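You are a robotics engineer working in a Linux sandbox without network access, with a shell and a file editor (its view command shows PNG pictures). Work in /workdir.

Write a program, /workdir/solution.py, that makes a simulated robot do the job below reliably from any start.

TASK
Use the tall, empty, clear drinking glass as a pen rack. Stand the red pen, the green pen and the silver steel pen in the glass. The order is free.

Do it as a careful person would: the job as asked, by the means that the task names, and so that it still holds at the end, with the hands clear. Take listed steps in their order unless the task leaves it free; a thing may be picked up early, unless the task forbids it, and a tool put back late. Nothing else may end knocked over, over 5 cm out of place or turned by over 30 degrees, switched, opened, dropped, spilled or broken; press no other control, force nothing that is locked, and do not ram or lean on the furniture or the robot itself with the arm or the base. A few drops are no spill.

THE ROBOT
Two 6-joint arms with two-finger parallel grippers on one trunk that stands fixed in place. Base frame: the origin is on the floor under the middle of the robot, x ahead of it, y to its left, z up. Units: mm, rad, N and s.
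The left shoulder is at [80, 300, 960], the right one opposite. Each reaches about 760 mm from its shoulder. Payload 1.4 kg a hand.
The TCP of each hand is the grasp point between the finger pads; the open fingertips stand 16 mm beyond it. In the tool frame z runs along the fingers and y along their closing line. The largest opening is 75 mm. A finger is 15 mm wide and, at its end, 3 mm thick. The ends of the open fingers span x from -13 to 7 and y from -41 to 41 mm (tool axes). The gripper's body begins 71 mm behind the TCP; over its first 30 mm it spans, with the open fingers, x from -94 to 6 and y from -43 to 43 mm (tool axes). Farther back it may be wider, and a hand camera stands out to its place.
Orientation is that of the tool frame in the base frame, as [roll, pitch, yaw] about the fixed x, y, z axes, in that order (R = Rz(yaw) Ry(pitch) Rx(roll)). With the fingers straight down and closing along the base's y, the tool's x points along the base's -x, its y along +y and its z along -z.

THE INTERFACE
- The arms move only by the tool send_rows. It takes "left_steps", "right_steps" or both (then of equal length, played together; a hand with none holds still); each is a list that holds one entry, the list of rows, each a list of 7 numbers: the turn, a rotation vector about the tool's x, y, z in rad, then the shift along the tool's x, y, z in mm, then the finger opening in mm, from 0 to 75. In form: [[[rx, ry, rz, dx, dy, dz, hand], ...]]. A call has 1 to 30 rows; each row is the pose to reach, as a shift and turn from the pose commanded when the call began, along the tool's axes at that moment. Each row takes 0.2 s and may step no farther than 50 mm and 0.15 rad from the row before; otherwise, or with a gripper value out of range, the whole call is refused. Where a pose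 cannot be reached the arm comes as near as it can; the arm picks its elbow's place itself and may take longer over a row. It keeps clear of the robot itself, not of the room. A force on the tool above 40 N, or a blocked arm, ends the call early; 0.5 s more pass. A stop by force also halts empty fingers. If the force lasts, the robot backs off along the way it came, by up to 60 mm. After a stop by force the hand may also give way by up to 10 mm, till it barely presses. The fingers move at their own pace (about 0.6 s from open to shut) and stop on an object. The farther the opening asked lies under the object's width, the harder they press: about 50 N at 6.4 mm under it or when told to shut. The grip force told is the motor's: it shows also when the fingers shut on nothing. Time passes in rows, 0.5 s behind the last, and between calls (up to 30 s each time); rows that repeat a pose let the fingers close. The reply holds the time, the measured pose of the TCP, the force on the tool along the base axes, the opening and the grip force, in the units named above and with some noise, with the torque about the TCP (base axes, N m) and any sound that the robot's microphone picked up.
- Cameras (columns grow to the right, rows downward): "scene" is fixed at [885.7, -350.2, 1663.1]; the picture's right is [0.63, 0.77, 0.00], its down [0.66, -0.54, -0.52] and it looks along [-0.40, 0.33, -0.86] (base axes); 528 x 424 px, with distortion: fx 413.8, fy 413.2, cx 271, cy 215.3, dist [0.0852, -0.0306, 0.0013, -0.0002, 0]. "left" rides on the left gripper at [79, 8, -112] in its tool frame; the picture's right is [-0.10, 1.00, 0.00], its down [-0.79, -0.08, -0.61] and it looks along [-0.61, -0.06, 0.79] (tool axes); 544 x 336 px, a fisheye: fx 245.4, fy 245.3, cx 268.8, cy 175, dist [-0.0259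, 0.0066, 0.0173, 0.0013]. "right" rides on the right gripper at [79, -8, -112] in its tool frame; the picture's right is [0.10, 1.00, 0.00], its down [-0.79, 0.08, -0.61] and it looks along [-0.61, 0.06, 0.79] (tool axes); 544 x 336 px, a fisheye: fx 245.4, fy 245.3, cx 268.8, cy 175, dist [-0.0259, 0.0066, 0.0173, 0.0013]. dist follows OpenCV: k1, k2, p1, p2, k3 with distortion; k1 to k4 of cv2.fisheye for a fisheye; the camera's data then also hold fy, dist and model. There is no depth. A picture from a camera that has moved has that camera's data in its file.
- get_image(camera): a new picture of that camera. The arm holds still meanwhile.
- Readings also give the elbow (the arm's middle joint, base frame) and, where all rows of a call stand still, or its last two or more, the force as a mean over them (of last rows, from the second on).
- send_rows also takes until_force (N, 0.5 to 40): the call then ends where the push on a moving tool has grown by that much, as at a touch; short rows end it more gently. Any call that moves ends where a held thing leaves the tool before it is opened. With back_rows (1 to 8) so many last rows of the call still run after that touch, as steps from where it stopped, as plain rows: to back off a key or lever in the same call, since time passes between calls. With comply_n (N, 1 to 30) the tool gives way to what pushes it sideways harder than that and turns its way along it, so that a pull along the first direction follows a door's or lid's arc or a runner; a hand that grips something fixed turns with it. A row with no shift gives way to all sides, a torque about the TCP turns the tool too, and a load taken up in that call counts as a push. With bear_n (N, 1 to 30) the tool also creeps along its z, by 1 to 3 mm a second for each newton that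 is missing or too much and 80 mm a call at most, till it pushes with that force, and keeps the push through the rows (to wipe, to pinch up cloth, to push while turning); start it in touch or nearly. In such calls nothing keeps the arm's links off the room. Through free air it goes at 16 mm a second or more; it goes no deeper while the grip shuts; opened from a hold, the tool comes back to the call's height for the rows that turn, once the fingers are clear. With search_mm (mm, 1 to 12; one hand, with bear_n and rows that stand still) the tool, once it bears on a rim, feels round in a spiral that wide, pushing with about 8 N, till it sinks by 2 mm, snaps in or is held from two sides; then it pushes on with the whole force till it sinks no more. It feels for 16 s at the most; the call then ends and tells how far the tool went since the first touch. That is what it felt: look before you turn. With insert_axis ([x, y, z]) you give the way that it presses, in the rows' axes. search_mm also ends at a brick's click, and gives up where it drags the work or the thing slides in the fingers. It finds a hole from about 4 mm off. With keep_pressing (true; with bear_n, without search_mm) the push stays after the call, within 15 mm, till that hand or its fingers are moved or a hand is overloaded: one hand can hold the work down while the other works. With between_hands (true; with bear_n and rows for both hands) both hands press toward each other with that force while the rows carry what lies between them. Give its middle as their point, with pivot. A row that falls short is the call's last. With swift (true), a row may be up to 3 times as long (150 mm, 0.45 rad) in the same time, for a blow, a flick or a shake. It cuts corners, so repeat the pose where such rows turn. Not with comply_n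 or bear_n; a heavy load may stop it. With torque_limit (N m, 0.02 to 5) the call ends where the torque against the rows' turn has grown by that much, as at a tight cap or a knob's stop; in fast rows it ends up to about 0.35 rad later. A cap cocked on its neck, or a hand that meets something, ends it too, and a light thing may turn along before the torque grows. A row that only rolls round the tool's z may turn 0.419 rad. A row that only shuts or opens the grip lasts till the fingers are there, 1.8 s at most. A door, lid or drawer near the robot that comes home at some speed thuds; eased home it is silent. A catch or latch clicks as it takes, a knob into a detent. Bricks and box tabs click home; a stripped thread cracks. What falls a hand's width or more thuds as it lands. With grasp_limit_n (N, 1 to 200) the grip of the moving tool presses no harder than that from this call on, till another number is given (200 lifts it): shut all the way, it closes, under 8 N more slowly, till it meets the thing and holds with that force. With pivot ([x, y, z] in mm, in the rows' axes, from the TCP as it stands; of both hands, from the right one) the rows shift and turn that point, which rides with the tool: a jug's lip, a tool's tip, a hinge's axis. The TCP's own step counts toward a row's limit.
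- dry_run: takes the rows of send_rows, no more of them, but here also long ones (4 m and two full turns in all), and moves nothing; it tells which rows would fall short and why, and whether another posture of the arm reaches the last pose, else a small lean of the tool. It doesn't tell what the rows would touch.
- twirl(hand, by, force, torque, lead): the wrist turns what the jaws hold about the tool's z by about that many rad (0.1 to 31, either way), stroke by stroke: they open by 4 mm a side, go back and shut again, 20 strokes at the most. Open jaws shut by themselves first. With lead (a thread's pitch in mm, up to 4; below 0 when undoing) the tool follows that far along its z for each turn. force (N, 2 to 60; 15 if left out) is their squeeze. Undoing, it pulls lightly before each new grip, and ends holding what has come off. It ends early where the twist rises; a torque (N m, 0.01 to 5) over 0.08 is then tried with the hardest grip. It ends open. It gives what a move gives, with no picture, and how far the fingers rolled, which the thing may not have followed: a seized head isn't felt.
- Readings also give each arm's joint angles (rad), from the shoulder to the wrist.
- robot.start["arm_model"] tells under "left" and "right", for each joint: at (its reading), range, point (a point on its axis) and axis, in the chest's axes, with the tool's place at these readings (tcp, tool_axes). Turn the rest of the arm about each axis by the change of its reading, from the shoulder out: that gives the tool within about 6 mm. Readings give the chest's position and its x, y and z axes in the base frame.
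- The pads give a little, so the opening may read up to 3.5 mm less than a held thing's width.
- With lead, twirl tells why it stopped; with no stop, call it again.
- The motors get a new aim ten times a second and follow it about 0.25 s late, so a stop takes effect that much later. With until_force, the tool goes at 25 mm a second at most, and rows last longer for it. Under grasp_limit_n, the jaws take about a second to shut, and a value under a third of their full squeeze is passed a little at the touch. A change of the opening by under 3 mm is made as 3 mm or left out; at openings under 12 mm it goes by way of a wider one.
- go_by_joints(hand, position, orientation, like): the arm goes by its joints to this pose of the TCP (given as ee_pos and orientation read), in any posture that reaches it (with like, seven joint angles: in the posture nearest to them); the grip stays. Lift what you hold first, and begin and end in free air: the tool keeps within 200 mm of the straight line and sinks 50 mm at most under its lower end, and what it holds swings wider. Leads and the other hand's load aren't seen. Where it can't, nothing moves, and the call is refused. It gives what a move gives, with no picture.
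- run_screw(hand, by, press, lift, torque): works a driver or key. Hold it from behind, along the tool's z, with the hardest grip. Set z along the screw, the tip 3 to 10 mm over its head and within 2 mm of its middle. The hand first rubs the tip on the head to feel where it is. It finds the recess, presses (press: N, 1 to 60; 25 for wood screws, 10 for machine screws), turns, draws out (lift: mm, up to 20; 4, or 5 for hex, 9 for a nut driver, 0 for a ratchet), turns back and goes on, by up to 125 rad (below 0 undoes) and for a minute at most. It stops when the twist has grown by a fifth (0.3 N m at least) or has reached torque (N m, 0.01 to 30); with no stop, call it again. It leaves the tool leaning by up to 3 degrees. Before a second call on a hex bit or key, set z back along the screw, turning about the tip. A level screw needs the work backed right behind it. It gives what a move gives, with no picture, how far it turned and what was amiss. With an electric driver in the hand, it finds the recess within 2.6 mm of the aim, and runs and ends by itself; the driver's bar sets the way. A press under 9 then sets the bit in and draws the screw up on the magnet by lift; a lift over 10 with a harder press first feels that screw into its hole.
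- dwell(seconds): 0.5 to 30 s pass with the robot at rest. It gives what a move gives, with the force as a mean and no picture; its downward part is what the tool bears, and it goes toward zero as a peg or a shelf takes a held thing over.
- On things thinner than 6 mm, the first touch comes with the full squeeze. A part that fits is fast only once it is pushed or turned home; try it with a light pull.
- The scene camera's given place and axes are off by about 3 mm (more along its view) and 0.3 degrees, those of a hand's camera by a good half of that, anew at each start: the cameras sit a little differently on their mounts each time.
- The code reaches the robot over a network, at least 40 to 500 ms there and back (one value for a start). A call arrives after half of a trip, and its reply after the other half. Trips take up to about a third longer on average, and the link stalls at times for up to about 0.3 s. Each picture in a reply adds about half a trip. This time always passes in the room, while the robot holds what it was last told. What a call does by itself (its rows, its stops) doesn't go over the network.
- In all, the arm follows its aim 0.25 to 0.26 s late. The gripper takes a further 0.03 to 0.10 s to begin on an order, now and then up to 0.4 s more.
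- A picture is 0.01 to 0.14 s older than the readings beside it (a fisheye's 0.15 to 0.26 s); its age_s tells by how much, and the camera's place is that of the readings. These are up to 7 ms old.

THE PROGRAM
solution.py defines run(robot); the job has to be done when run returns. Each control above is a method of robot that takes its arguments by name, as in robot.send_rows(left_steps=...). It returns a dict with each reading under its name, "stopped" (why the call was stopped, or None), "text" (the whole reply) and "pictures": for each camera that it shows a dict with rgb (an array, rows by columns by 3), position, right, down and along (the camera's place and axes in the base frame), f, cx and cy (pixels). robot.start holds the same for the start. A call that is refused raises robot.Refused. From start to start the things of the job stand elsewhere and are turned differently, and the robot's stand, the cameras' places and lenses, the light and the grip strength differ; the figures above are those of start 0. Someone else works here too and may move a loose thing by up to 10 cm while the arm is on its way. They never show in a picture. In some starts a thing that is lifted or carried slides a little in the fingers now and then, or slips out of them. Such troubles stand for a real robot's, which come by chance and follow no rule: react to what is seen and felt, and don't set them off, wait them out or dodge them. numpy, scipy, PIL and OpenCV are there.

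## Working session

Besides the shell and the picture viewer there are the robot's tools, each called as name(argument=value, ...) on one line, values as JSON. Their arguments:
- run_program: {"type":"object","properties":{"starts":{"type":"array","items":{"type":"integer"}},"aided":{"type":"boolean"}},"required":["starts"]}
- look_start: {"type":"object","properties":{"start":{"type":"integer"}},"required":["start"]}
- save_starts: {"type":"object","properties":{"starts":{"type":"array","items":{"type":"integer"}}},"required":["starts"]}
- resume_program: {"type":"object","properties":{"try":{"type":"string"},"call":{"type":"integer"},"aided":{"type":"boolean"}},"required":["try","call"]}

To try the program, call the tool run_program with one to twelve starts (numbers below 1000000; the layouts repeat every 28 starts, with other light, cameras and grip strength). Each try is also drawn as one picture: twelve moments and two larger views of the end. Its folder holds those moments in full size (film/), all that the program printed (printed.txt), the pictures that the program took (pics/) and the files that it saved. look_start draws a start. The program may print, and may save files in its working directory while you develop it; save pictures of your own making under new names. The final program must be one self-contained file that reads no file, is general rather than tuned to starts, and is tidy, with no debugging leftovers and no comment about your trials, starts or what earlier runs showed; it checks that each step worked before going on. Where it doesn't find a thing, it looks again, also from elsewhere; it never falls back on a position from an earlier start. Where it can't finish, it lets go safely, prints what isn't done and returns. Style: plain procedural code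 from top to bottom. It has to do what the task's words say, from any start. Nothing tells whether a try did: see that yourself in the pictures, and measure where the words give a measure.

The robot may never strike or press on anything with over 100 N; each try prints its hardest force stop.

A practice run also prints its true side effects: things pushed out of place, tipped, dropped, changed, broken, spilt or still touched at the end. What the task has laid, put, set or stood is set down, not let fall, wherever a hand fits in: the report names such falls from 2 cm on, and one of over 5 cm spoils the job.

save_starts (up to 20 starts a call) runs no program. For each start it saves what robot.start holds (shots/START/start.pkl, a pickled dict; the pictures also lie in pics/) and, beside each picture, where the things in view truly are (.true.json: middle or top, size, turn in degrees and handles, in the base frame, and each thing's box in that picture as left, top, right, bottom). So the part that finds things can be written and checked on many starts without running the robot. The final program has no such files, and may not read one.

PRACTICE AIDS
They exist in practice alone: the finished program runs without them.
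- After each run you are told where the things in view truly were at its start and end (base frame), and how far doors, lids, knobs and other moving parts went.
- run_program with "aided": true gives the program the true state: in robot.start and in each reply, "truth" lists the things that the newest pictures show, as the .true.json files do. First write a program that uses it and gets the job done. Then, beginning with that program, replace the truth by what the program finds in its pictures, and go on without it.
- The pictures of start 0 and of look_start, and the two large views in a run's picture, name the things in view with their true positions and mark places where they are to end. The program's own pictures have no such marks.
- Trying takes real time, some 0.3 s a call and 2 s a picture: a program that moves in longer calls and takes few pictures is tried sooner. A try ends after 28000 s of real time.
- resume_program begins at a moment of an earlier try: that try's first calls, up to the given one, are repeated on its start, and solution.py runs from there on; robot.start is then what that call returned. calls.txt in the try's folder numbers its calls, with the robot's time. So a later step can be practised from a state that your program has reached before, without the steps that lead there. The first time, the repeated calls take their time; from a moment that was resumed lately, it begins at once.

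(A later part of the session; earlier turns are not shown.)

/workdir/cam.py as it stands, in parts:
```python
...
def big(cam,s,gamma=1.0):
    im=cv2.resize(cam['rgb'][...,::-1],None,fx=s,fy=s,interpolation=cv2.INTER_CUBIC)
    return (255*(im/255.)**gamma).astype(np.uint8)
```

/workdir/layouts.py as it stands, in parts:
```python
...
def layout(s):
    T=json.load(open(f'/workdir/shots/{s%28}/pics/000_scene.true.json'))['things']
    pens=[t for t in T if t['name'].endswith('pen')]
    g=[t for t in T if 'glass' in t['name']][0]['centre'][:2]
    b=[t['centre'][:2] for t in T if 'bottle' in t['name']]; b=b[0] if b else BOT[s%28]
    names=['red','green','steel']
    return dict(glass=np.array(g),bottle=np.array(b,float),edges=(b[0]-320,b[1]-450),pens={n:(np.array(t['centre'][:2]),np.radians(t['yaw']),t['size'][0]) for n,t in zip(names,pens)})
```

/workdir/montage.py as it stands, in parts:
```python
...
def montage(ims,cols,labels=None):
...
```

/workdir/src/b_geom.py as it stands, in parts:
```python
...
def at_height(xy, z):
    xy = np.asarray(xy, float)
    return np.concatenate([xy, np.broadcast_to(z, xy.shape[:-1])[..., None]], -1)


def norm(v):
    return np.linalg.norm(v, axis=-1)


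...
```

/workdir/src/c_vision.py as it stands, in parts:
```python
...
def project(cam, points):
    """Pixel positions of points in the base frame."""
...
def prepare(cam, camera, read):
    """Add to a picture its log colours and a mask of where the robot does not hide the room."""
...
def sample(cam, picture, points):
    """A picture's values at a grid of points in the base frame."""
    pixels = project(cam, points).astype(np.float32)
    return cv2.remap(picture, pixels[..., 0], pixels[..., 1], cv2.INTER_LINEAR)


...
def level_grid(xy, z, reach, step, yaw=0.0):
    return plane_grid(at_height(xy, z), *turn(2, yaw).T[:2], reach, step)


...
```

```bash
cd /workdir && cat src/c_vision.py
```

```text
# ---------------------------------------------------------------- seeing

def camera_axes(cam):
    return np.array([cam["right"], cam["down"], cam["along"]], float)


def project(cam, points):
    """Pixel positions of points in the base frame."""
    x, y, z = np.moveaxis((points - cam["position"]) @ camera_axes(cam).T, -1, 0)
    k = cam["dist"]
    if cam["model"] == "fisheye":
        off_axis = np.hypot(x, y) + 1e-9
        angle = np.arctan2(off_axis, z)
        scale = angle * np.polyval([k[3], k[2], k[1], k[0], 1], angle**2) / off_axis
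        u, v = x * scale, y * scale
    else:
        x, y = x / np.maximum(z, 1), y / np.maximum(z, 1)
        r2 = np.minimum(x * x + y * y, 1.2)
        scale = np.polyval([k[4], k[1], k[0], 1], r2)
        u = x * scale + 2 * k[2] * x * y + k[3] * (r2 + 2 * x * x)
        v = y * scale + 2 * k[3] * x * y + k[2] * (r2 + 2 * y * y)
    return np.stack([cam["cx"] + cam["f"] * u, cam["cy"] + cam["fy"] * v], -1)


def turned_camera(cam, rotation_vector):
    axes = Rotation.from_rotvec(rotation_vector).apply(camera_axes(cam))
    return {**cam, "right": axes[0], "down": axes[1], "along": axes[2]}


def blot(cam, mask, points, grow=0):
    """Clear the mask over the outline of these points."""
    outline = cv2.convexHull(np.clip(project(cam, points), -2000, 2000).astype(np.int32))
    cv2.fillConvexPoly(mask, outline, 0)
    cv2.polylines(mask, [outline], True, 0, 2 * grow + 1)


def circle(xy, radius, z, count=24):
    return at_height(xy + radius * heading(np.arange(count) * 2 * np.pi / count), z)


def prepare(cam, camera, read):
    """Add to a picture its log colours and a mask of where the robot does not hide the room."""
    rows, columns = np.indices(cam["rgb"].shape[:2])
    clear = np.ones(rows.shape, np.uint8)
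    if cam["model"] == "fisheye":
        clear[np.hypot(columns - cam["cx"], rows - cam["cy"]) > 1.1 * cam["f"]] = 0
    for hand in SIDE:
        pos, rot = pose_in(read, hand)
        if hand == camera:
            for side in (-1, 1):
                finger = FINGER * [1, side, 1] + [0, side * read[hand + "_opening"] / 2, 0]
                blot(cam, clear, pos + finger @ rot.T, grow=4)
            blot(cam, clear, pos + PALM @ rot.T, grow=4)
        else:
            for centre, radius in zip(*arm_balls(hand, inverse(hand, pos, rot)[0], held_balls(None))):
                if (centre - cam["position"]) @ cam["along"] > radius:
                    blot(cam, clear, centre + circle(0, radius + 10, 0, 12) @ camera_axes(cam))
    colours = np.log(cv2.GaussianBlur(cam["rgb"].astype(np.float32), (0, 0), 0.6) + 12)
    return {**cam, "colours": colours, "clear": clear}


def sample(cam, picture, points):
    """A picture's values at a grid of points in the base frame."""
    pixels = project(cam, points).astype(np.float32)
    return cv2.remap(picture, pixels[..., 0], pixels[..., 1], cv2.INTER_LINEAR)


def plane_grid(centre, along, across, reach, step):
    """Points on a plane, with columns along one direction and rows across it."""
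    a, b = (np.arange(-(r // step), r // step + 1) * step for r in np.broadcast_to(reach, 2))
    return centre + a[None, :, None] * along + b[:, None, None] * across


def level_grid(xy, z, reach, step, yaw=0.0):
    return plane_grid(at_height(xy, z), *turn(2, yaw).T[:2], reach, step)


def shifted(picture, columns, rows):
    """The picture's values so many columns and rows farther on."""
    move = np.float32([[1, 0, -columns], [0, 1, -rows]])
    return cv2.warpAffine(picture, move, picture.shape[1::-1], borderMode=cv2.BORDER_REPLICATE)


def stretch_mean(values, start, end, step):
    """The mean of each row from start to end mm farther along it."""
    return shifted(cv2.blur(values, (int((end - start) / step) | 1, 1)), (start + end) / 2 / step, 0)


def peak(scores, grid):
    best = np.unravel_index(np.argmax(scores), scores.shape)
    return grid[best], float(scores[best])


def find_corner(cam):
    """The table's near and right edge: the last long straight lines on the way onto its top."""
    def last_line(centre, yaw, reach):
        grid = level_grid(centre, TABLE, reach, 2.0, yaw)
        grey, clear = sample(cam, cam["colours"], grid).mean(-1), sample(cam, cam["clear"], grid)
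        clear = cv2.erode(clear, np.ones((5, 5), np.uint8)) > 0
        slope = np.ma.array(abs(shifted(grey, 1, 0) - shifted(grey, -1, 0)), mask=~clear)
        strength = np.where(clear.sum(0) > 40, np.ma.median(slope, 0).filled(0), 0)
        lines = np.flatnonzero(strength > max(0.05, 0.3 * strength.max()))
        return grid[0, lines[-1]] if len(lines) else None

    near = last_line(np.array([430.0, 90.0]), 0.0, (130, 270))
    right = None if near is None else last_line(np.array([near[0] + 200, -270.0]), np.pi / 2, (150, 190))
    return None if right is None else np.array([near[0], right[1]])


def find_bottle(cam):
    """The bottle's place, from its round yellow cap, and how well that matched."""
    grid = level_grid(WORK_CENTRE + [100, 0], CAP - 7, (250, WORK_REACH[1]), 2.0)
    colours = sample(cam, cam["colours"], grid)
    yellow = np.clip((colours[..., :2].min(-1) - colours[..., 2] - 0.25) / 0.25, 0, 1)
    radius = norm(np.indices((35, 35)).T - 17) * 2.0
    disc, surround = radius < CAP_RADIUS, abs(radius - CAP_RADIUS - 12) < 5
    point, score = peak(cv2.filter2D(yellow, -1, disc / disc.sum() - surround / surround.sum()), grid)
    return point[:2], score


def find_glass(cam, xy, reach):
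    """The glass's place near xy, from the thin bright ring of its rim, and how well that matched."""
    step = 1.25
    grid = level_grid(xy, RIM, np.add(reach, RIM_RADIUS + 8), step)
    grey = sample(cam, cam["colours"], grid).mean(-1)
    clear = cv2.erode(sample(cam, cam["clear"], grid), np.ones((7, 7), np.uint8))
    scores = np.zeros_like(grey)
    ways = heading(np.arange(24) * np.pi / 24)
    for way in ways:
        inner, outer = shifted(grey, *way * -4 / step), shifted(grey, *way * 4 / step)
        ridge = np.tanh((grey - (inner + outer) / 2 - 0.3 * abs(inner - outer)) / 0.04) * clear
        for side in (-1, 1):
            scores += shifted(np.maximum(ridge, -0.3), *side * way * (RIM_RADIUS - 1) / step) / (2 * len(ways))
    point, score = peak(np.where((abs(grid[..., :2] - xy) <= reach).all(-1), scores, -1), grid)
    return point[:2], score


def bar_evidence(colours, clear, step):
    """How much each place stands out from both its sides across the rows: at all, in red, in green."""
    sides = [colours - shifted(colours, 0, side * 12 / step) for side in (-1, 1)]
    redder = [side[..., 0] - side[..., 1] for side in sides]
    evidence = {"any": np.minimum(*[np.sqrt((side * side).mean(-1)) for side in sides]) / 0.14,
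                "red": np.minimum(*redder) / 0.3, "green": -np.maximum(*redder) / 0.2}
    return {kind: cv2.blur(np.tanh(np.maximum(value, 0)) * clear, (1, int(9 / step) | 1))
            for kind, value in evidence.items()}


def pen_scores(name, evidence, step):
    """How well a pen along the rows fits with its middle at each place: point forward, and backward."""
    def mean(values, start, end):
        return [stretch_mean(values, start, end, step), stretch_mean(values, -end, -start, step)]

    if name == "steel":
        body = evidence["any"] - 1.5 * (evidence["red"] + evidence["green"])
        body -= 0.5 * (shifted(evidence["any"], 0, -20 / step) + shifted(evidence["any"], 0, 20 / step))
        parts = [(1.0, body, -60, 60), (-0.2, evidence["any"], -90, -62), (-0.2, evidence["any"], 62, 90)]
    else:
        barrel = evidence[name]
        parts = [(0.75, barrel, -62, 20), (0.25, evidence["any"] - barrel, 20, 54), (-0.3, barrel, -92, -62),
                 (-0.2, barrel, 20, 54)]
    return sum(weight * np.array(mean(values, start, end)) for weight, values, start, end in parts)


def find_pens(cam, names, xy, reach, yaws, step, allowed=None):
    """The best match for each named pen lying within reach of xy, as its middle, yaw and score."""
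    found = {name: {"score": -np.inf} for name in names}
    for yaw in yaws:
        grid = level_grid(xy, TABLE + PEN_RADIUS, np.add(reach, [95, 35]), step, yaw)
        evidence = bar_evidence(sample(cam, cam["colours"], grid), sample(cam, cam["clear"], grid), step)
        inside = (abs((grid - grid.mean((0, 1))) @ turn(2, yaw))[..., :2] <= reach).all(-1)
        if allowed is not None:
            inside &= allowed(grid[..., :2])
        for name in names:
            for flip, scores in zip((0, np.pi), pen_scores(name, evidence, step)):
                point, score = peak(np.where(inside, scores, -1), grid)
                if score > found[name]["score"]:
                    found[name] = {"xy": point[:2], "yaw": yaw + flip, "score": score}
    return found


def refine_pen(cam, name, pen):
    return find_pens(cam, [name], pen["xy"], 12, pen["yaw"] + np.arange(-5, 6) * DEG, 1.0)[name]


def behind_posts(cam, world):
    """The picture with the glass and the bottle masked out."""
    clear = cam["clear"].copy()
    for xy, radius, top in posts_of(world):
        blot(cam, clear, np.vstack([circle(xy, radius + 2, TABLE), circle(xy, radius + 2, top)]))
    return {**cam, "clear": clear}


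def search_table(cam, world, names):
    """Those of the named pens that a picture shows lying on the table."""
    def on_table(xy):
        return (xy > world["corner"] - 5).all(-1) & (abs(xy - WORK_CENTRE) < WORK_REACH).all(-1)

    cam = behind_posts(cam, world)
    found = find_pens(cam, names, WORK_CENTRE, norm(WORK_REACH), np.arange(0, 180, 5) * DEG, 2.5, on_table)
    found = {name: refine_pen(cam, name, pen) for name, pen in found.items()}
    return {name: pen for name, pen in found.items() if pen["score"] > PEN_MATCH}
```

```bash
cd /workdir && cat src/d_plan.py src/e_move.py src/x_dev.py
```

```text
# ---------------------------------------------------------------- planning

def posts_of(world, with_glass=True):
    posts = [(world["bottle"], BOTTLE_RADIUS, CAP)] if world["bottle"] is not None else []
    if with_glass:
        posts.append((world["glass"], RIM_RADIUS + 2, RIM))
        posts += [(top[:2], 12.0, top[2] + 5) for _, top in world["standing"].values()]
    return posts


def pen_ends(name, pen):
    half = heading(pen["yaw"]) * PEN_LENGTH[name] / 2
    return pen["xy"] - half, pen["xy"] + half


def held_balls(grasp):
    """Balls over the fingertips and over the pen that they hold, in tool axes."""
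    tips = [(0, -15, 8, 9), (0, 15, 8, 9)]
    if grasp is None:
        return np.array(tips, float)
    along = np.linspace(grasp["ahead"] - PEN_LENGTH[grasp["name"]], grasp["ahead"], 10)
    points = PINCH + along[:, None] * pen_in_tool(grasp["lean"])
    return np.vstack([tips, np.c_[points, np.full(len(along), PEN_RADIUS)]])


def pen_in_tool(lean):
    return np.array([np.cos(lean), 0.0, np.sin(lean)])


def grasp_pose(spot, yaw, lean, roll):
    """The tool over a lying pen: x toward yaw, fingers leaning that way, rolled about the pen."""
    rot = turn(2, yaw) @ turn(0, np.pi + roll) @ turn(1, lean)
    return at_height(spot, TABLE + PEN_RADIUS) - rot @ PINCH, rot


def hover_offset(rot):
    return 30 * UP - 18 * rot[..., 2]


def grasp_cost(world, name, hand, spot, yaw, lean, roll):
    """How awkward it is to pinch or lay a pen at these spots; infinite where it can't be done."""
    pos, rot = grasp_pose(spot, yaw, lean, roll)
    q, room = inverse(hand, pos, rot)
    room = np.minimum(room, inverse(hand, pos + hover_offset(rot), rot)[1])
    usable = (room > 5) & (spot > world["corner"] + 8).all(-1)
    gap = np.zeros(len(spot))
    gap[usable] = clearance(*arm_balls(hand, q[usable]), posts_of(world))
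    for other, pen in world["lying"].items():
        if other != name:
            gap = np.minimum(gap, gap_to_segment(spot, *pen_ends(other, pen)) - 16)
    cost = 0.12 * (roll / DEG)**2 + 1.5 * np.maximum(16 - room, 0) + 1.5 * np.maximum(24 - gap, 0)
    return np.where(usable & (gap > 6), cost, np.inf)


def upright_pose(lean, ahead, tip, yaw, slant, tilt=0.0):
    """The tool, facing yaw, with the pen's end at tip and its top slanted back and tilted right."""
    rot = turn(2, yaw) @ turn(0, tilt) @ turn(1, np.pi / 2 + lean - slant)
    return tip - rot @ (PINCH + ahead * pen_in_tool(lean)), rot


def plan_entry(world, hand, lean, ahead):
    """The easiest way (cost, yaw, slant) for this hand to hold a pen upright over the glass."""
    toward = world["glass"] - BASE[hand][:2]
    swerve, slant = combinations(np.arange(-30, 31, 10) * DEG, np.arange(0, 21, 4) * DEG)
    yaw = np.arctan2(toward[1], toward[0]) + swerve
    room = gap = np.inf
    for height in (RIM + 40, FLOOR):
        q, spare = inverse(hand, *upright_pose(lean, ahead, at_height(world["glass"], height), yaw, slant))
        room = np.minimum(room, spare)
        gap = np.minimum(gap, clearance(*arm_balls(hand, q), posts_of(world, with_glass=False)))
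    cost = (0.1 * abs(swerve) + 1.2 * slant + np.maximum(22 * DEG - lean + slant, 0)) / DEG
    cost += 1.5 * np.maximum(20 - room, 0) + np.maximum(35 - gap, 0)
    cost[(room < 5) | (gap < 12)] = np.inf
    best = np.argmin(cost)
    return cost[best], yaw[best], slant[best]


def standing_grasps(world, name, xy, yaw):
    """For pens lying at xy with their lower end toward yaw: the best grasp that can stand them up."""
    ahead = PEN_LENGTH[name] - END_GRIP
    spot = xy - heading(yaw) * (PEN_LENGTH[name] / 2 - END_GRIP)
    best = np.full(len(xy), np.inf)
    grasps = np.zeros((len(xy), 3))
    for hand in SIDE:
        for lean in np.arange(0, 31, 5) * DEG:
            entry = plan_entry(world, hand, lean, ahead)[0]
            for roll in np.arange(-12, 13, 4) * DEG if np.isfinite(entry) else ():
                cost = entry + grasp_cost(world, name, hand, spot, yaw, lean, roll)
                grasps[cost < best] = SIDE[hand], lean, roll
                best = np.minimum(best, cost)
    return best, grasps


def plan_standing(world, name):
    """The grasp that takes a lying pen straight to the glass, or None."""
    pen = world["lying"][name]
    yaws = pen["yaw"] + np.array([0, np.pi])
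    costs, grasps = standing_grasps(world, name, np.array([pen["xy"]] * 2), yaws)
    best = np.argmin(costs)
    if not np.isfinite(costs[best]):
        return None
    side, lean, roll = grasps[best]
    return {"name": name, "hand": "left" if side > 0 else "right", "yaw": yaws[best], "lean": lean,
            "roll": roll, "ahead": PEN_LENGTH[name] - END_GRIP, "cost": costs[best]}


def free_places(world, name):
    """Places (xy, yaw) on the near part of the table where this pen may be laid."""
    front = world["corner"][0]
    x, y, yaw = combinations(front + np.arange(35, 170, 22), np.arange(-300, 380, 25), np.arange(0, 360, 15) * DEG)
    xy = np.c_[x, y]
    body = xy[:, None] + heading(yaw)[:, None] * np.linspace(-0.5, 0.5, 9)[:, None] * PEN_LENGTH[name]
    free = (body > world["corner"] + 28).all((1, 2))
    for post, radius, _ in posts_of(world):
        free &= norm(body - post).min(1) > radius + 40
    for other, pen in world["lying"].items():
        if other != name:
            free &= gap_to_segment(body, *pen_ends(other, pen)).min(1) > 40
    return xy[free], yaw[free]


def plan_fetching(world, name):
    """A grasp for a lying pen and a better place to lay it, or None."""
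    pen, length = world["lying"][name], PEN_LENGTH[name]
    xy, yaw = free_places(world, name)
    half_turn = np.minimum(standing_grasps(world, name, xy, yaw)[0], standing_grasps(world, name, xy, yaw + np.pi)[0])
    if not np.isfinite(half_turn).any():
        return None
    goal = xy[np.argmin(half_turn)]
    worth = np.where(np.isfinite(half_turn), np.minimum(half_turn, 100), 100 + 0.3 * norm(xy - goal))
    flip, lean, roll, shift = combinations([0, np.pi], np.arange(-45, 31, 5) * DEG, np.arange(-20, 21, 5) * DEG,
                                           np.array([-1, -0.5, 0, 0.5, 1]) * (length / 2 - END_GRIP))
    best = None
    for hand in SIDE:
        spot = pen["xy"] + heading(pen["yaw"] + flip) * shift[:, None]
        costs = grasp_cost(world, name, hand, spot, pen["yaw"] + flip, lean, roll) + 0.1 * abs(lean / DEG) + 0.1 * abs(shift)
        for i in np.argsort(costs)[:25]:
            if not np.isfinite(costs[i]):
                break
            for lay_roll in np.array([-12, 0, 12]) * DEG:
                spots = xy + heading(yaw) * shift[i]
                total = costs[i] + worth + 0.5 * grasp_cost(world, name, hand, spots, yaw, lean[i], lay_roll)
                total += 0.01 * norm(xy - pen["xy"])
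                j = np.argmin(total)
                if np.isfinite(total[j]) and (best is None or total[j] < best["cost"]):
                    best = {"name": name, "hand": hand, "yaw": pen["yaw"] + flip[i], "lean": lean[i], "roll": roll[i],
                            "ahead": length / 2 - shift[i], "cost": total[j], "place": (xy[j], yaw[j], lay_roll)}
    return best


def plan_route(world, hand, start, goal, other_q, grasp):
    """Joint angles along a short way from start to goal that keeps clear of everything."""
    def drawn_back(q, rise, pull):
        pos, rot, _ = forward(hand, q)
        via, room = inverse(hand, pos + rise * UP - pull * at_height(heading(q[0]), 0), rot)
        return via if room > 3 else q

    steps = [(0, 0), (40, 0), (80, 20), (40, 80), (140, 50), (90, 140), (200, 100), (170, 200)]
    other_centres, other_radii = arm_balls("right" if hand == "left" else "left", other_q)
    best_cost, best = np.inf, None
    for first in [drawn_back(start, *step) for step in steps]:
        for second in [drawn_back(goal, *step) for step in steps]:
            corners = [start, first, second, goal]
            legs = [np.linspace(a, b, int(abs(b - a).max() / 0.04) + 2)[1:] for a, b in zip(corners, corners[1:])]
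            path = np.vstack([start] + legs)
            centres, radii = arm_balls(hand, path, held_balls(grasp))
            to_other = (norm(centres[:, :, None] - other_centres) - other_radii).min(-1) - radii
            gap = np.minimum(clearance(centres, radii, posts_of(world)), to_other.min(-1) - 15)
            travel = np.r_[0, norm(np.diff(centres, axis=0)).max(-1)]
            cost = travel @ (1 + (np.maximum(45 - gap, 0) / 8)**2)
            if gap.min() > min(10, gap[0] - 2, gap[-1] - 2) and cost < best_cost:
                best_cost, best = cost, path
    if best is None:
        raise Setback(f"no clear way for the {hand} hand")
    return best


# ---------------------------------------------------------------- moving

def tool_pose(rig, hand):
    return pose_in(rig["read"], hand)


def joint_angles(rig, hand):
    return inverse(hand, *tool_pose(rig, hand))[0]


def follow(rig, hand, positions, rotations, **options):
    """Lead the tool through these poses from where it is; tells whether the call was stopped."""
    pos, rot = tool_pose(rig, hand)
    for first in range(0, len(positions), 30):
        ps, rs = positions[first:first + 30], rotations[first:first + 30]
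        rows = np.c_[Rotation.from_matrix(rot.T @ rs).as_rotvec(), (ps - pos) @ rot, np.full(len(ps), rig["grip"][hand])]
        rig["read"] = rig["robot"].send_rows(**{hand + "_steps": [rows.tolist()]}, **options)
        trace(rig, hand, 'follow', len(rows), (tool_pose(rig, hand)[0] - ps[-1]).round(1), options)  # DEV
        if rig["read"]["stopped"]:
            return True
        pos, rot = ps[-1], rs[-1]
    return False


def glide(rig, hand, pos, rot, step=15.0, **options):
    """Move the tool along a straight line, in rows of at most this step."""
    start, start_rot = tool_pose(rig, hand)
    twist = Rotation.from_matrix(start_rot.T @ rot).as_rotvec()
    count = int(max(norm(pos - start) / step, norm(twist) / 0.07)) + 1
    share = np.arange(1, count + 1)[:, None] / count
    return follow(rig, hand, start + share * (pos - start), start_rot @ Rotation.from_rotvec(share * twist).as_matrix(), **options)


def settle(rig, hand, pos, rot, within=2.5):
    """Go to a near pose and take up what the soft joints lag behind."""
    for _ in range(3):
        if norm(tool_pose(rig, hand)[0] - pos) < within:
            break
        if glide(rig, hand, pos, rot):
            raise Setback(f"the {hand} hand was stopped: {rig['read']['stopped']}")


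def travel(rig, world, hand, pos, rot):
    """Go to a far pose around whatever stands in the way."""
    goal, room = inverse(hand, pos, rot)
    if room < 0:
        raise Setback(f"out of the {hand} arm's reach")
    other_q = joint_angles(rig, "right" if hand == "left" else "left")
    path = plan_route(world, hand, joint_angles(rig, hand), goal, other_q, rig["held"][hand])
    positions, rotations, _ = forward(hand, path)
    twists = Rotation.from_matrix(np.swapaxes(rotations[:-1], 1, 2) @ rotations[1:]).magnitude()
    rows = np.r_[0, np.cumsum(np.maximum(norm(np.diff(positions, axis=0)) / 32, twists / 0.11) + 1e-6)]
    share = np.linspace(0, 1, int(rows[-1] * 1.2) + 3)[1:]
    eased = rows[-1] * (share - 0.7 * np.sin(np.pi * share) * np.cos(np.pi * share) / np.pi * 0.5)
    positions, rotations, _ = forward(hand, np.stack([np.interp(eased, rows, joint) for joint in path.T], -1))
    if follow(rig, hand, positions, rotations, **({})):
        raise Setback(f"the {hand} hand was stopped: {rig['read']['stopped']}")


def set_grip(rig, hand, opening, rows=3):
    rig["grip"][hand] = opening
    pos, rot = tool_pose(rig, hand)
    follow(rig, hand, np.array([pos] * rows), np.array([rot] * rows))


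def park_pose(hand):
    rot = turn(2, 0.35 * SIDE[hand]) @ turn(1, np.pi - 0.2) @ turn(2, 0.6 * SIDE[hand])
    return np.array([310.0, 400.0 * SIDE[hand], 960.0]), rot


def look(rig, camera):
    reply = rig["robot"].get_image(camera=camera)
    keep(rig, camera, reply)  # DEV
    return reply["pictures"][camera]


import pickle  # DEV
LOG = []  # DEV
TAG = ['']  # DEV


def trace(rig, hand, *what):  # DEV
    r = rig['read']  # DEV
    print('   ', hand[0], 't', r['clock'], *what, 'at', r[hand + '_ee_pos'], 'F', r[hand + '_force'], 'open', r[hand + '_opening'], r[hand + '_gripper_force'], r['stopped'] or '', [l for l in r['text'].split('\n') if 'sound' in l.lower()] or '')  # DEV


def keep(rig, camera, reply):  # DEV
    LOG.append({'tag': TAG[0], 'camera': camera, 'cam': reply['pictures'][camera], 'truth': reply.get('truth'), 'read': {k: v for k, v in rig['read'].items() if k not in ('pictures', 'text', 'truth')}, 'held': {h: g and dict(g) for h, g in rig['held'].items()}})  # DEV


def tag(t):  # DEV
    TAG[0] = t  # DEV
    print('--', t, len(LOG))  # DEV


def dump():  # DEV
    pickle.dump(LOG, open('log.pkl', 'wb'))  # DEV
```

```bash
cd /workdir && cat src/t_aided1.py lib.py layouts.py showlog.py tmp/vistest.py
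```

```text
def truth_world(rig, world):
    T = rig["robot"].get_image(camera="scene")["truth"]
    for t in T:
        if "glass" in t["name"]:
            world["glass"] = np.array(t["centre"][:2])
        if "bottle" in t["name"]:
            world["bottle"] = np.array(t["centre"][:2])
    pens = [t for t in T if t["name"].endswith("pen")]
    print('truth', [(t['centre'], t['yaw'], t['tilt']) for t in pens], world['glass'])
    if len(pens) == 3:
        world["lying"] = {n: {"xy": np.array(t["centre"][:2]), "yaw": t["yaw"] * DEG} for n, t in zip(["red", "green", "steel"], pens) if t["centre"][2] < 792}


def touch(rig, hand, pos, rot):
    glide(rig, hand, pos - 14 * UP, rot, step=4, until_force=7)
    print('touch dz', (tool_pose(rig, hand)[0] - pos).round(1))


def pick(rig, world, g):
    hand, name = g["hand"], g["name"]
    pen = world["lying"][name]
    spot = pen["xy"] + heading(g["yaw"]) * (PEN_LENGTH[name] / 2 - g["ahead"])
    pos, rot = grasp_pose(spot, g["yaw"], g["lean"], g["roll"])
    rig["grip"][hand] = OPEN
    travel(rig, world, hand, pos + hover_offset(rot), rot)
    settle(rig, hand, pos + hover_offset(rot), rot)
    tag('hover ' + name); look(rig, hand); look(rig, 'scene')
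    glide(rig, hand, pos + 16 * UP, rot)
    tag('low ' + name); look(rig, hand)
    touch(rig, hand, pos, rot)
    tag('touch ' + name); look(rig, hand)
    set_grip(rig, hand, SHUT, 4)
    rig["held"][hand] = g
    tag('shut ' + name); look(rig, hand)
    glide(rig, hand, pos + hover_offset(rot), rot)
    tag('lifted ' + name); look(rig, hand); look(rig, 'scene')
    del world["lying"][name]


def lay(rig, world, g):
    hand, name = g["hand"], g["name"]
    xy, yaw, roll = g["place"]
    pos, rot = grasp_pose(xy + heading(yaw) * (PEN_LENGTH[name] / 2 - g["ahead"]), yaw, g["lean"], roll)
    travel(rig, world, hand, pos + hover_offset(rot), rot)
    settle(rig, hand, pos + hover_offset(rot), rot)
    glide(rig, hand, pos + 16 * UP, rot)
    touch(rig, hand, pos, rot)
    set_grip(rig, hand, AJAR + 4)
    rig["held"][hand] = None
    glide(rig, hand, pos + hover_offset(rot), rot)
    tag('laid ' + name); look(rig, hand)
    world["lying"][name] = {"xy": xy, "yaw": yaw}


def watch_pose(world, hand, other_yaw):
    best = None
    toward = world["glass"] - BASE[hand][:2]
    yaw, far, dip = combinations(np.arctan2(toward[1], toward[0]) + np.arange(-40, 41, 10) * DEG, np.arange(380, 561, 30), np.array([30, 38, 46]) * DEG)
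    rot = turn(2, yaw) @ turn(1, np.pi / 2 + dip + 20 * DEG)
    sight = at_height(heading(yaw) * np.cos(dip)[:, None], -np.sin(dip))
    pos = at_height(world["glass"], RIM + 20) - far[:, None] * sight - rot @ np.array([79, 0, -112.])
    q, room = inverse(hand, pos, rot)
    cost = far * 0.2 - 60 * abs(np.sin(yaw - other_yaw))
    cost[(room < 10) | (clearance(*arm_balls(hand, q), posts_of(world)) < 40)] = np.inf
    i = np.argmin(cost)
    return pos[i], rot[i]


def stand(rig, world, g):
    hand, name = g["hand"], g["name"]
    other = "left" if hand == "right" else "right"
    _, yaw, slant = plan_entry(world, hand, g["lean"], g["ahead"])
    k = len(world["standing"])
    lane = heading(yaw + np.pi / 2) * [0, 15, -15][k] - heading(yaw) * 5
    tip = at_height(world["glass"] + lane, RIM + 40)
    pos, rot = upright_pose(g["lean"], g["ahead"], tip, yaw, slant)
    travel(rig, world, hand, pos, rot)
    settle(rig, hand, pos, rot)
    rig["grip"][other] = 75
    travel(rig, world, other, *watch_pose(world, other, yaw))
    tag('above ' + name); look(rig, hand); look(rig, other); look(rig, 'scene')
    glide(rig, hand, pos - 90 * UP, rot)
    settle(rig, hand, pos - 90 * UP, rot)
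    tag('half ' + name); look(rig, hand); look(rig, other); look(rig, 'scene')
    glide(rig, hand, pos - 125 * UP, rot)
    glide(rig, hand, pos - 150 * UP, rot, step=4, until_force=5)
    print('tip z', tool_pose(rig, hand)[0][2] - pos[2] + tip[2])
    tag('bottom ' + name); look(rig, hand); look(rig, other); look(rig, 'scene')
    set_grip(rig, hand, AJAR + 4)
    rig["held"][hand] = None
    tag('released ' + name); look(rig, hand); look(rig, other); look(rig, 'scene')
    p, _ = tool_pose(rig, hand)
    glide(rig, hand, p - 60 * rot[:, 2] + 30 * UP, rot)
    tag('back ' + name); look(rig, hand); look(rig, other); look(rig, 'scene')
    world["standing"][name] = (at_height(world["glass"], FLOOR), at_height(world["glass"], 925))
    travel(rig, world, other, *park_pose(other))


def run(robot):
    rig = {"robot": robot, "read": robot.start, "grip": {"left": 75.0, "right": 75.0}, "held": {"left": None, "right": None}}
    world = {"standing": {}, "bottle": None}
    try:
        truth_world(rig, world)
        world["corner"] = world["bottle"] - [320, 450]
        for name in PEN_LENGTH:
            for k in range(3):
                truth_world(rig, world)
                g = plan_standing(world, name)
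                if g is None or (g["cost"] > 45 and k == 0):
                    f = plan_fetching(world, name)
                    if f and (g is None or f["cost"] + 20 < g["cost"]):
                        g = f
                print(g)
                other = "left" if g["hand"] == "right" else "right"
                if norm(tool_pose(rig, other)[0] - park_pose(other)[0]) > 30:
                    travel(rig, world, other, *park_pose(other))
                pick(rig, world, g)
                if "place" in g:
                    lay(rig, world, g)
                else:
                    stand(rig, world, g)
                travel(rig, world, g["hand"], *park_pose(g["hand"]))
                if "place" not in g:
                    break
        tag('end'); look(rig, 'scene')
    finally:
        dump()
import pickle,time,sys,json,glob,os,re
exec(''.join(open('/workdir/src/'+f).read() for f in ['a_head.py','b_geom.py','c_vision.py','d_plan.py']))
from layouts import layout
from montage import montage
from cam import big,draw
np.set_printoptions(suppress=True,precision=2,linewidth=200)
import json,numpy as np
BOT={4:(770,200),12:(720,250),21:(770,250)}
def layout(s):
    T=json.load(open(f'/workdir/shots/{s%28}/pics/000_scene.true.json'))['things']
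    pens=[t for t in T if t['name'].endswith('pen')]
    g=[t for t in T if 'glass' in t['name']][0]['centre'][:2]
    b=[t['centre'][:2] for t in T if 'bottle' in t['name']]; b=b[0] if b else BOT[s%28]
    names=['red','green','steel']
    return dict(glass=np.array(g),bottle=np.array(b,float),edges=(b[0]-320,b[1]-450),pens={n:(np.array(t['centre'][:2]),np.radians(t['yaw']),t['size'][0]) for n,t in zip(names,pens)})
import sys,pickle,re
from cam import *; from montage import montage
run,pat,camera=sys.argv[1:4]; cols=int(sys.argv[4]) if len(sys.argv)>4 else 3
L=pickle.load(open(f'runs/{run}/log.pkl','rb'))
sel=[(i,e) for i,e in enumerate(L) if re.search(pat,e['tag']) and re.search(camera,e['camera'])]
cv2.imwrite('tmp/m1.png',montage([big(e['cam'],1) for i,e in sel],cols,[f"{i} {e['tag']} {e['camera']}" for i,e in sel]))
import sys; sys.path.insert(0,'.')
from lib import *
from multiprocessing import Pool
cv2.setNumThreads(1)
def one(s):
    d=pickle.load(open(f'shots/{s}/start.pkl','rb')); L=layout(s); t=time.time()
    cam=prepare(d['pictures']['scene'],'scene',d)
    co=find_corner(cam); b,bs=find_bottle(cam); g,gs=find_glass(cam,WORK_CENTRE+[60,0],WORK_REACH)
    c2=dict(cam); c2['clear']=cam['clear'].copy(); blot(cam,c2['clear'],circle(g,45,RIM)); g2,gs2=find_glass(c2,WORK_CENTRE+[60,0],WORK_REACH)
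    w=dict(glass=g,bottle=b if bs>0.5 else None,corner=co if co is not None else np.array(L['edges']),standing={})
    o='%3d corner %s bottle %s %.2f glass %s %.2f/%.2f'%(s,None if co is None else (co-L['edges']).astype(int),(b-L['bottle']).astype(int),bs,(g-L['glass']).astype(int),gs,gs2)
    P=search_table(cam,w,list(PEN_LENGTH))
    c2=dict(cam); c2['clear']=cam['clear'].copy()
    for n,p in P.items():
        e=pen_ends(n,p); blot(cam,c2['clear'],at_height(np.array(e),785),grow=6)
    P2=search_table(c2,w,list(PEN_LENGTH))
    for n,p in P.items():
        xy,yaw,_=L['pens'][n]; o+=' %s %s %d %.2f/%.2f'%(n[0],(p['xy']-xy).astype(int),((p['yaw']-yaw)/DEG+90)%(360 if n!='steel' else 180)-90,p['score'],P2[n]['score'])
    return o+' %.0fs'%(time.time()-t)
if __name__=='__main__':
    with Pool(2) as p:
        for o in p.imap(one,map(int,sys.argv[1:])): print(o,flush=True)
```

View /workdir/start0/pics/000_scene.png

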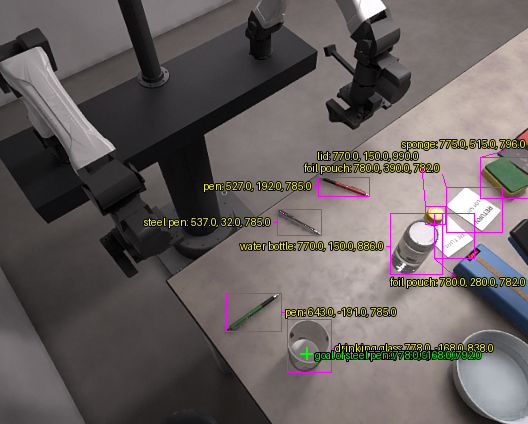

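```bash
cd /workdir && cat cam.py montage.py && python -c "
from lib import *
ims=[]
for s in range(0,9):
    d=pickle.load(open(f'shots/{s}/start.pkl','rb'))
    ims.append(big(d['pictures']['scene'],1))
cv2.imwrite('tmp/m1.png',montage(ims,3,[str(i) for i in range(9)]))
"
```

```text
import numpy as np, cv2
def axes(cam): return np.array([cam['right'],cam['down'],cam['along']],float)
def project(cam,P):
    X=(np.asarray(P,float)-cam['position'])@axes(cam).T; k=cam['dist']
    if cam['model']=='fisheye':
        r=np.hypot(X[...,0],X[...,1])+1e-9; t=np.arctan2(r,X[...,2]); t2=np.minimum(t*t,2.5)
        s=t*(1+t2*(k[0]+t2*(k[1]+t2*(k[2]+t2*k[3]))))/r; x,y=X[...,0]*s,X[...,1]*s
    else:
        z=np.maximum(X[...,2],1e-3); a,b=X[...,0]/z,X[...,1]/z; r2=np.minimum(a*a+b*b,1.2); s=1+r2*(k[0]+r2*(k[1]+r2*k[4]))
        x=a*s+2*k[2]*a*b+k[3]*(r2+2*a*a); y=b*s+k[2]*(r2+2*b*b)+2*k[3]*a*b
    return np.stack([cam['cx']+cam['f']*x,cam['cy']+cam['fy']*y],-1)
def rays(cam,px):
    px=np.asarray(px,float); K=np.array([[cam['f'],0,cam['cx']],[0,cam['fy'],cam['cy']],[0,0,1]])
    f=cv2.fisheye.undistortPoints if cam['model']=='fisheye' else cv2.undistortPoints
    n=f(px.reshape(-1,1,2),K,np.array(cam['dist'],float)).reshape(px.shape)
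    d=np.concatenate([n,np.ones(n.shape[:-1]+(1,))],-1)@axes(cam)
    return d/np.linalg.norm(d,axis=-1,keepdims=True)
def on_level(cam,px,z):
    d=rays(cam,px); return cam['position']+d*((z-cam['position'][2])/d[...,2:3])
def draw(im,cam,P,col,s=1,closed=False):
    p=(project(cam,P)+0.5)*s-0.5
    cv2.polylines(im,[np.clip(p*16,-1e6,1e6).round().astype(np.int32)],closed,col,1,cv2.LINE_AA,4)
def circle(c,r,z,n=40):
    t=np.linspace(0,2*np.pi,n); return np.c_[c[0]+r*np.cos(t),c[1]+r*np.sin(t),np.full(n,z)]
def draw_truth(im,cam,things,s=1):
    for t in things:
        if t['name'].endswith('pen'):
            a=np.radians(t['yaw']); u=np.array([np.cos(a),np.sin(a),0])*t['size'][0]/2
            draw(im,cam,np.array(t['centre'])+np.linspace(-1,1,9)[:,None]*u,(0,255,255),s)
        if 'glass' in t['name']:
            draw(im,cam,circle(t['centre'],38,895),(0,255,255),s); draw(im,cam,circle(t['centre'],30,780),(0,255,255),s)
def big(cam,s,gamma=1.0):
    im=cv2.resize(cam['rgb'][...,::-1],None,fx=s,fy=s,interpolation=cv2.INTER_CUBIC)
    return (255*(im/255.)**gamma).astype(np.uint8)
import sys,cv2,numpy as np
def montage(ims,cols,labels=None):
    h=max(i.shape[0] for i in ims); w=max(i.shape[1] for i in ims)
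    rows=(len(ims)+cols-1)//cols
    M=np.zeros((rows*h,cols*w,3),np.uint8)
    for k,i in enumerate(ims):
        if i.ndim==2: i=cv2.cvtColor(i,cv2.COLOR_GRAY2BGR)
        r,c=divmod(k,cols); M[r*h:r*h+i.shape[0],c*w:c*w+i.shape[1]]=i
        if labels: cv2.putText(M,str(labels[k]),(c*w+4,r*h+16),0,0.55,(0,255,255),1,cv2.LINE_AA)
    return M
if __name__=='__main__':
    out=sys.argv[1]; cols=int(sys.argv[2]); fs=sys.argv[3:]
    cv2.imwrite(out,montage([cv2.imread(f) for f in fs],cols,[f[-28:] for f in fs]))
```

View /workdir/tmp/m1.png

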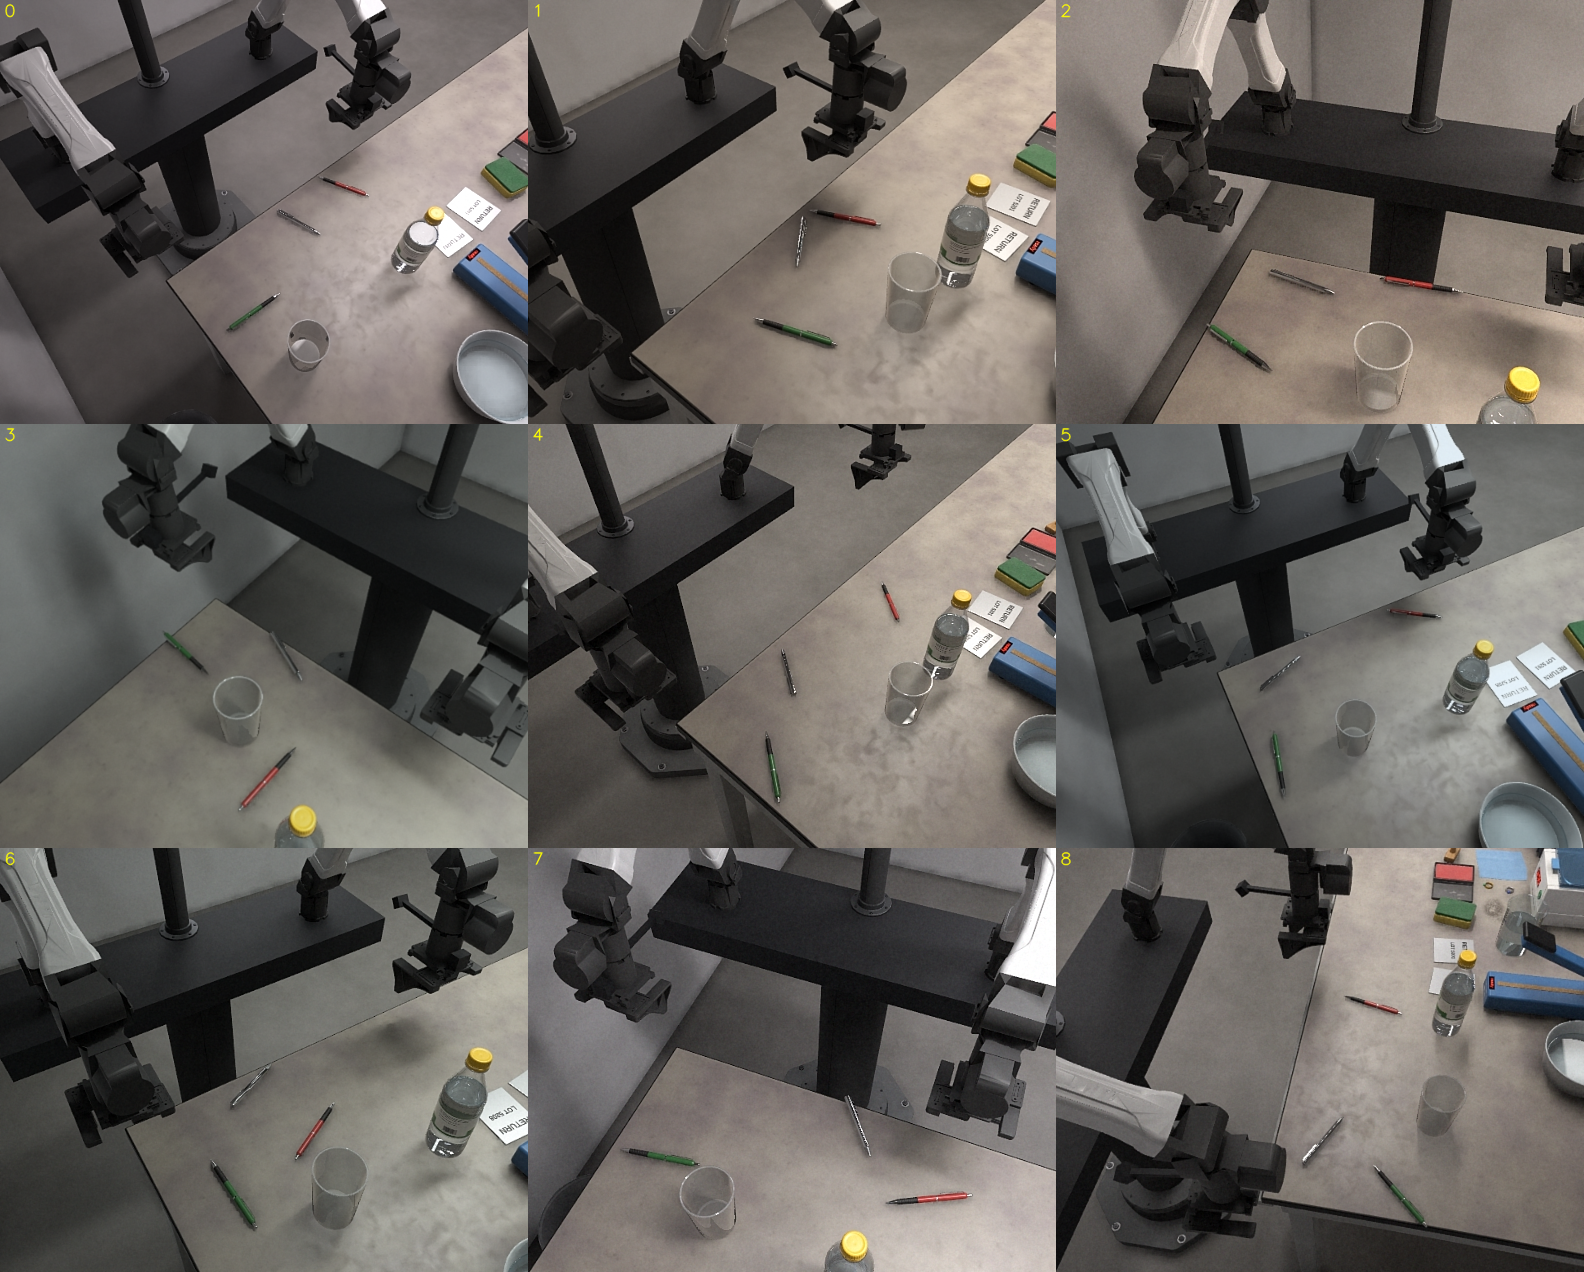

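```bash
cd /workdir && cat > tmp/crops.py <<'E'
import sys; sys.path.insert(0,'.')
from lib import *
ims=[];lab=[]
for s in range(40):
    d=pickle.load(open(f'shots/{s}/start.pkl','rb')); L=layout(s)
    cam=prepare(d['pictures']['scene'],'scene',d)
    xy,yaw,_=L['pens']['steel']
    g=level_grid(xy,785,(110,45),0.75,yaw)
    ims.append(sample(cam,cam['rgb'],g)[...,::-1]); lab.append(s)
cv2.imwrite('tmp/m1.png',montage(ims,5,lab))
ims=[]
for s in range(40):
    d=pickle.load(open(f'shots/{s}/start.pkl','rb')); L=layout(s)
    cam=d['pictures']['scene']
    c=project(cam,at_height(L['glass'],840)); k=190/(cam['f']*170/norm(at_height(L['glass'],840)-cam['position']))
    M=np.float32([[k,0,95-k*c[0]],[0,k,95-k*c[1]]])
    ims.append(cv2.warpAffine(cam['rgb'][...,::-1],M,(190,190),flags=cv2.INTER_CUBIC))
cv2.imwrite('tmp/m2.png',montage(ims,8,lab))
E
python tmp/crops.py
```

```text
(no output)
```

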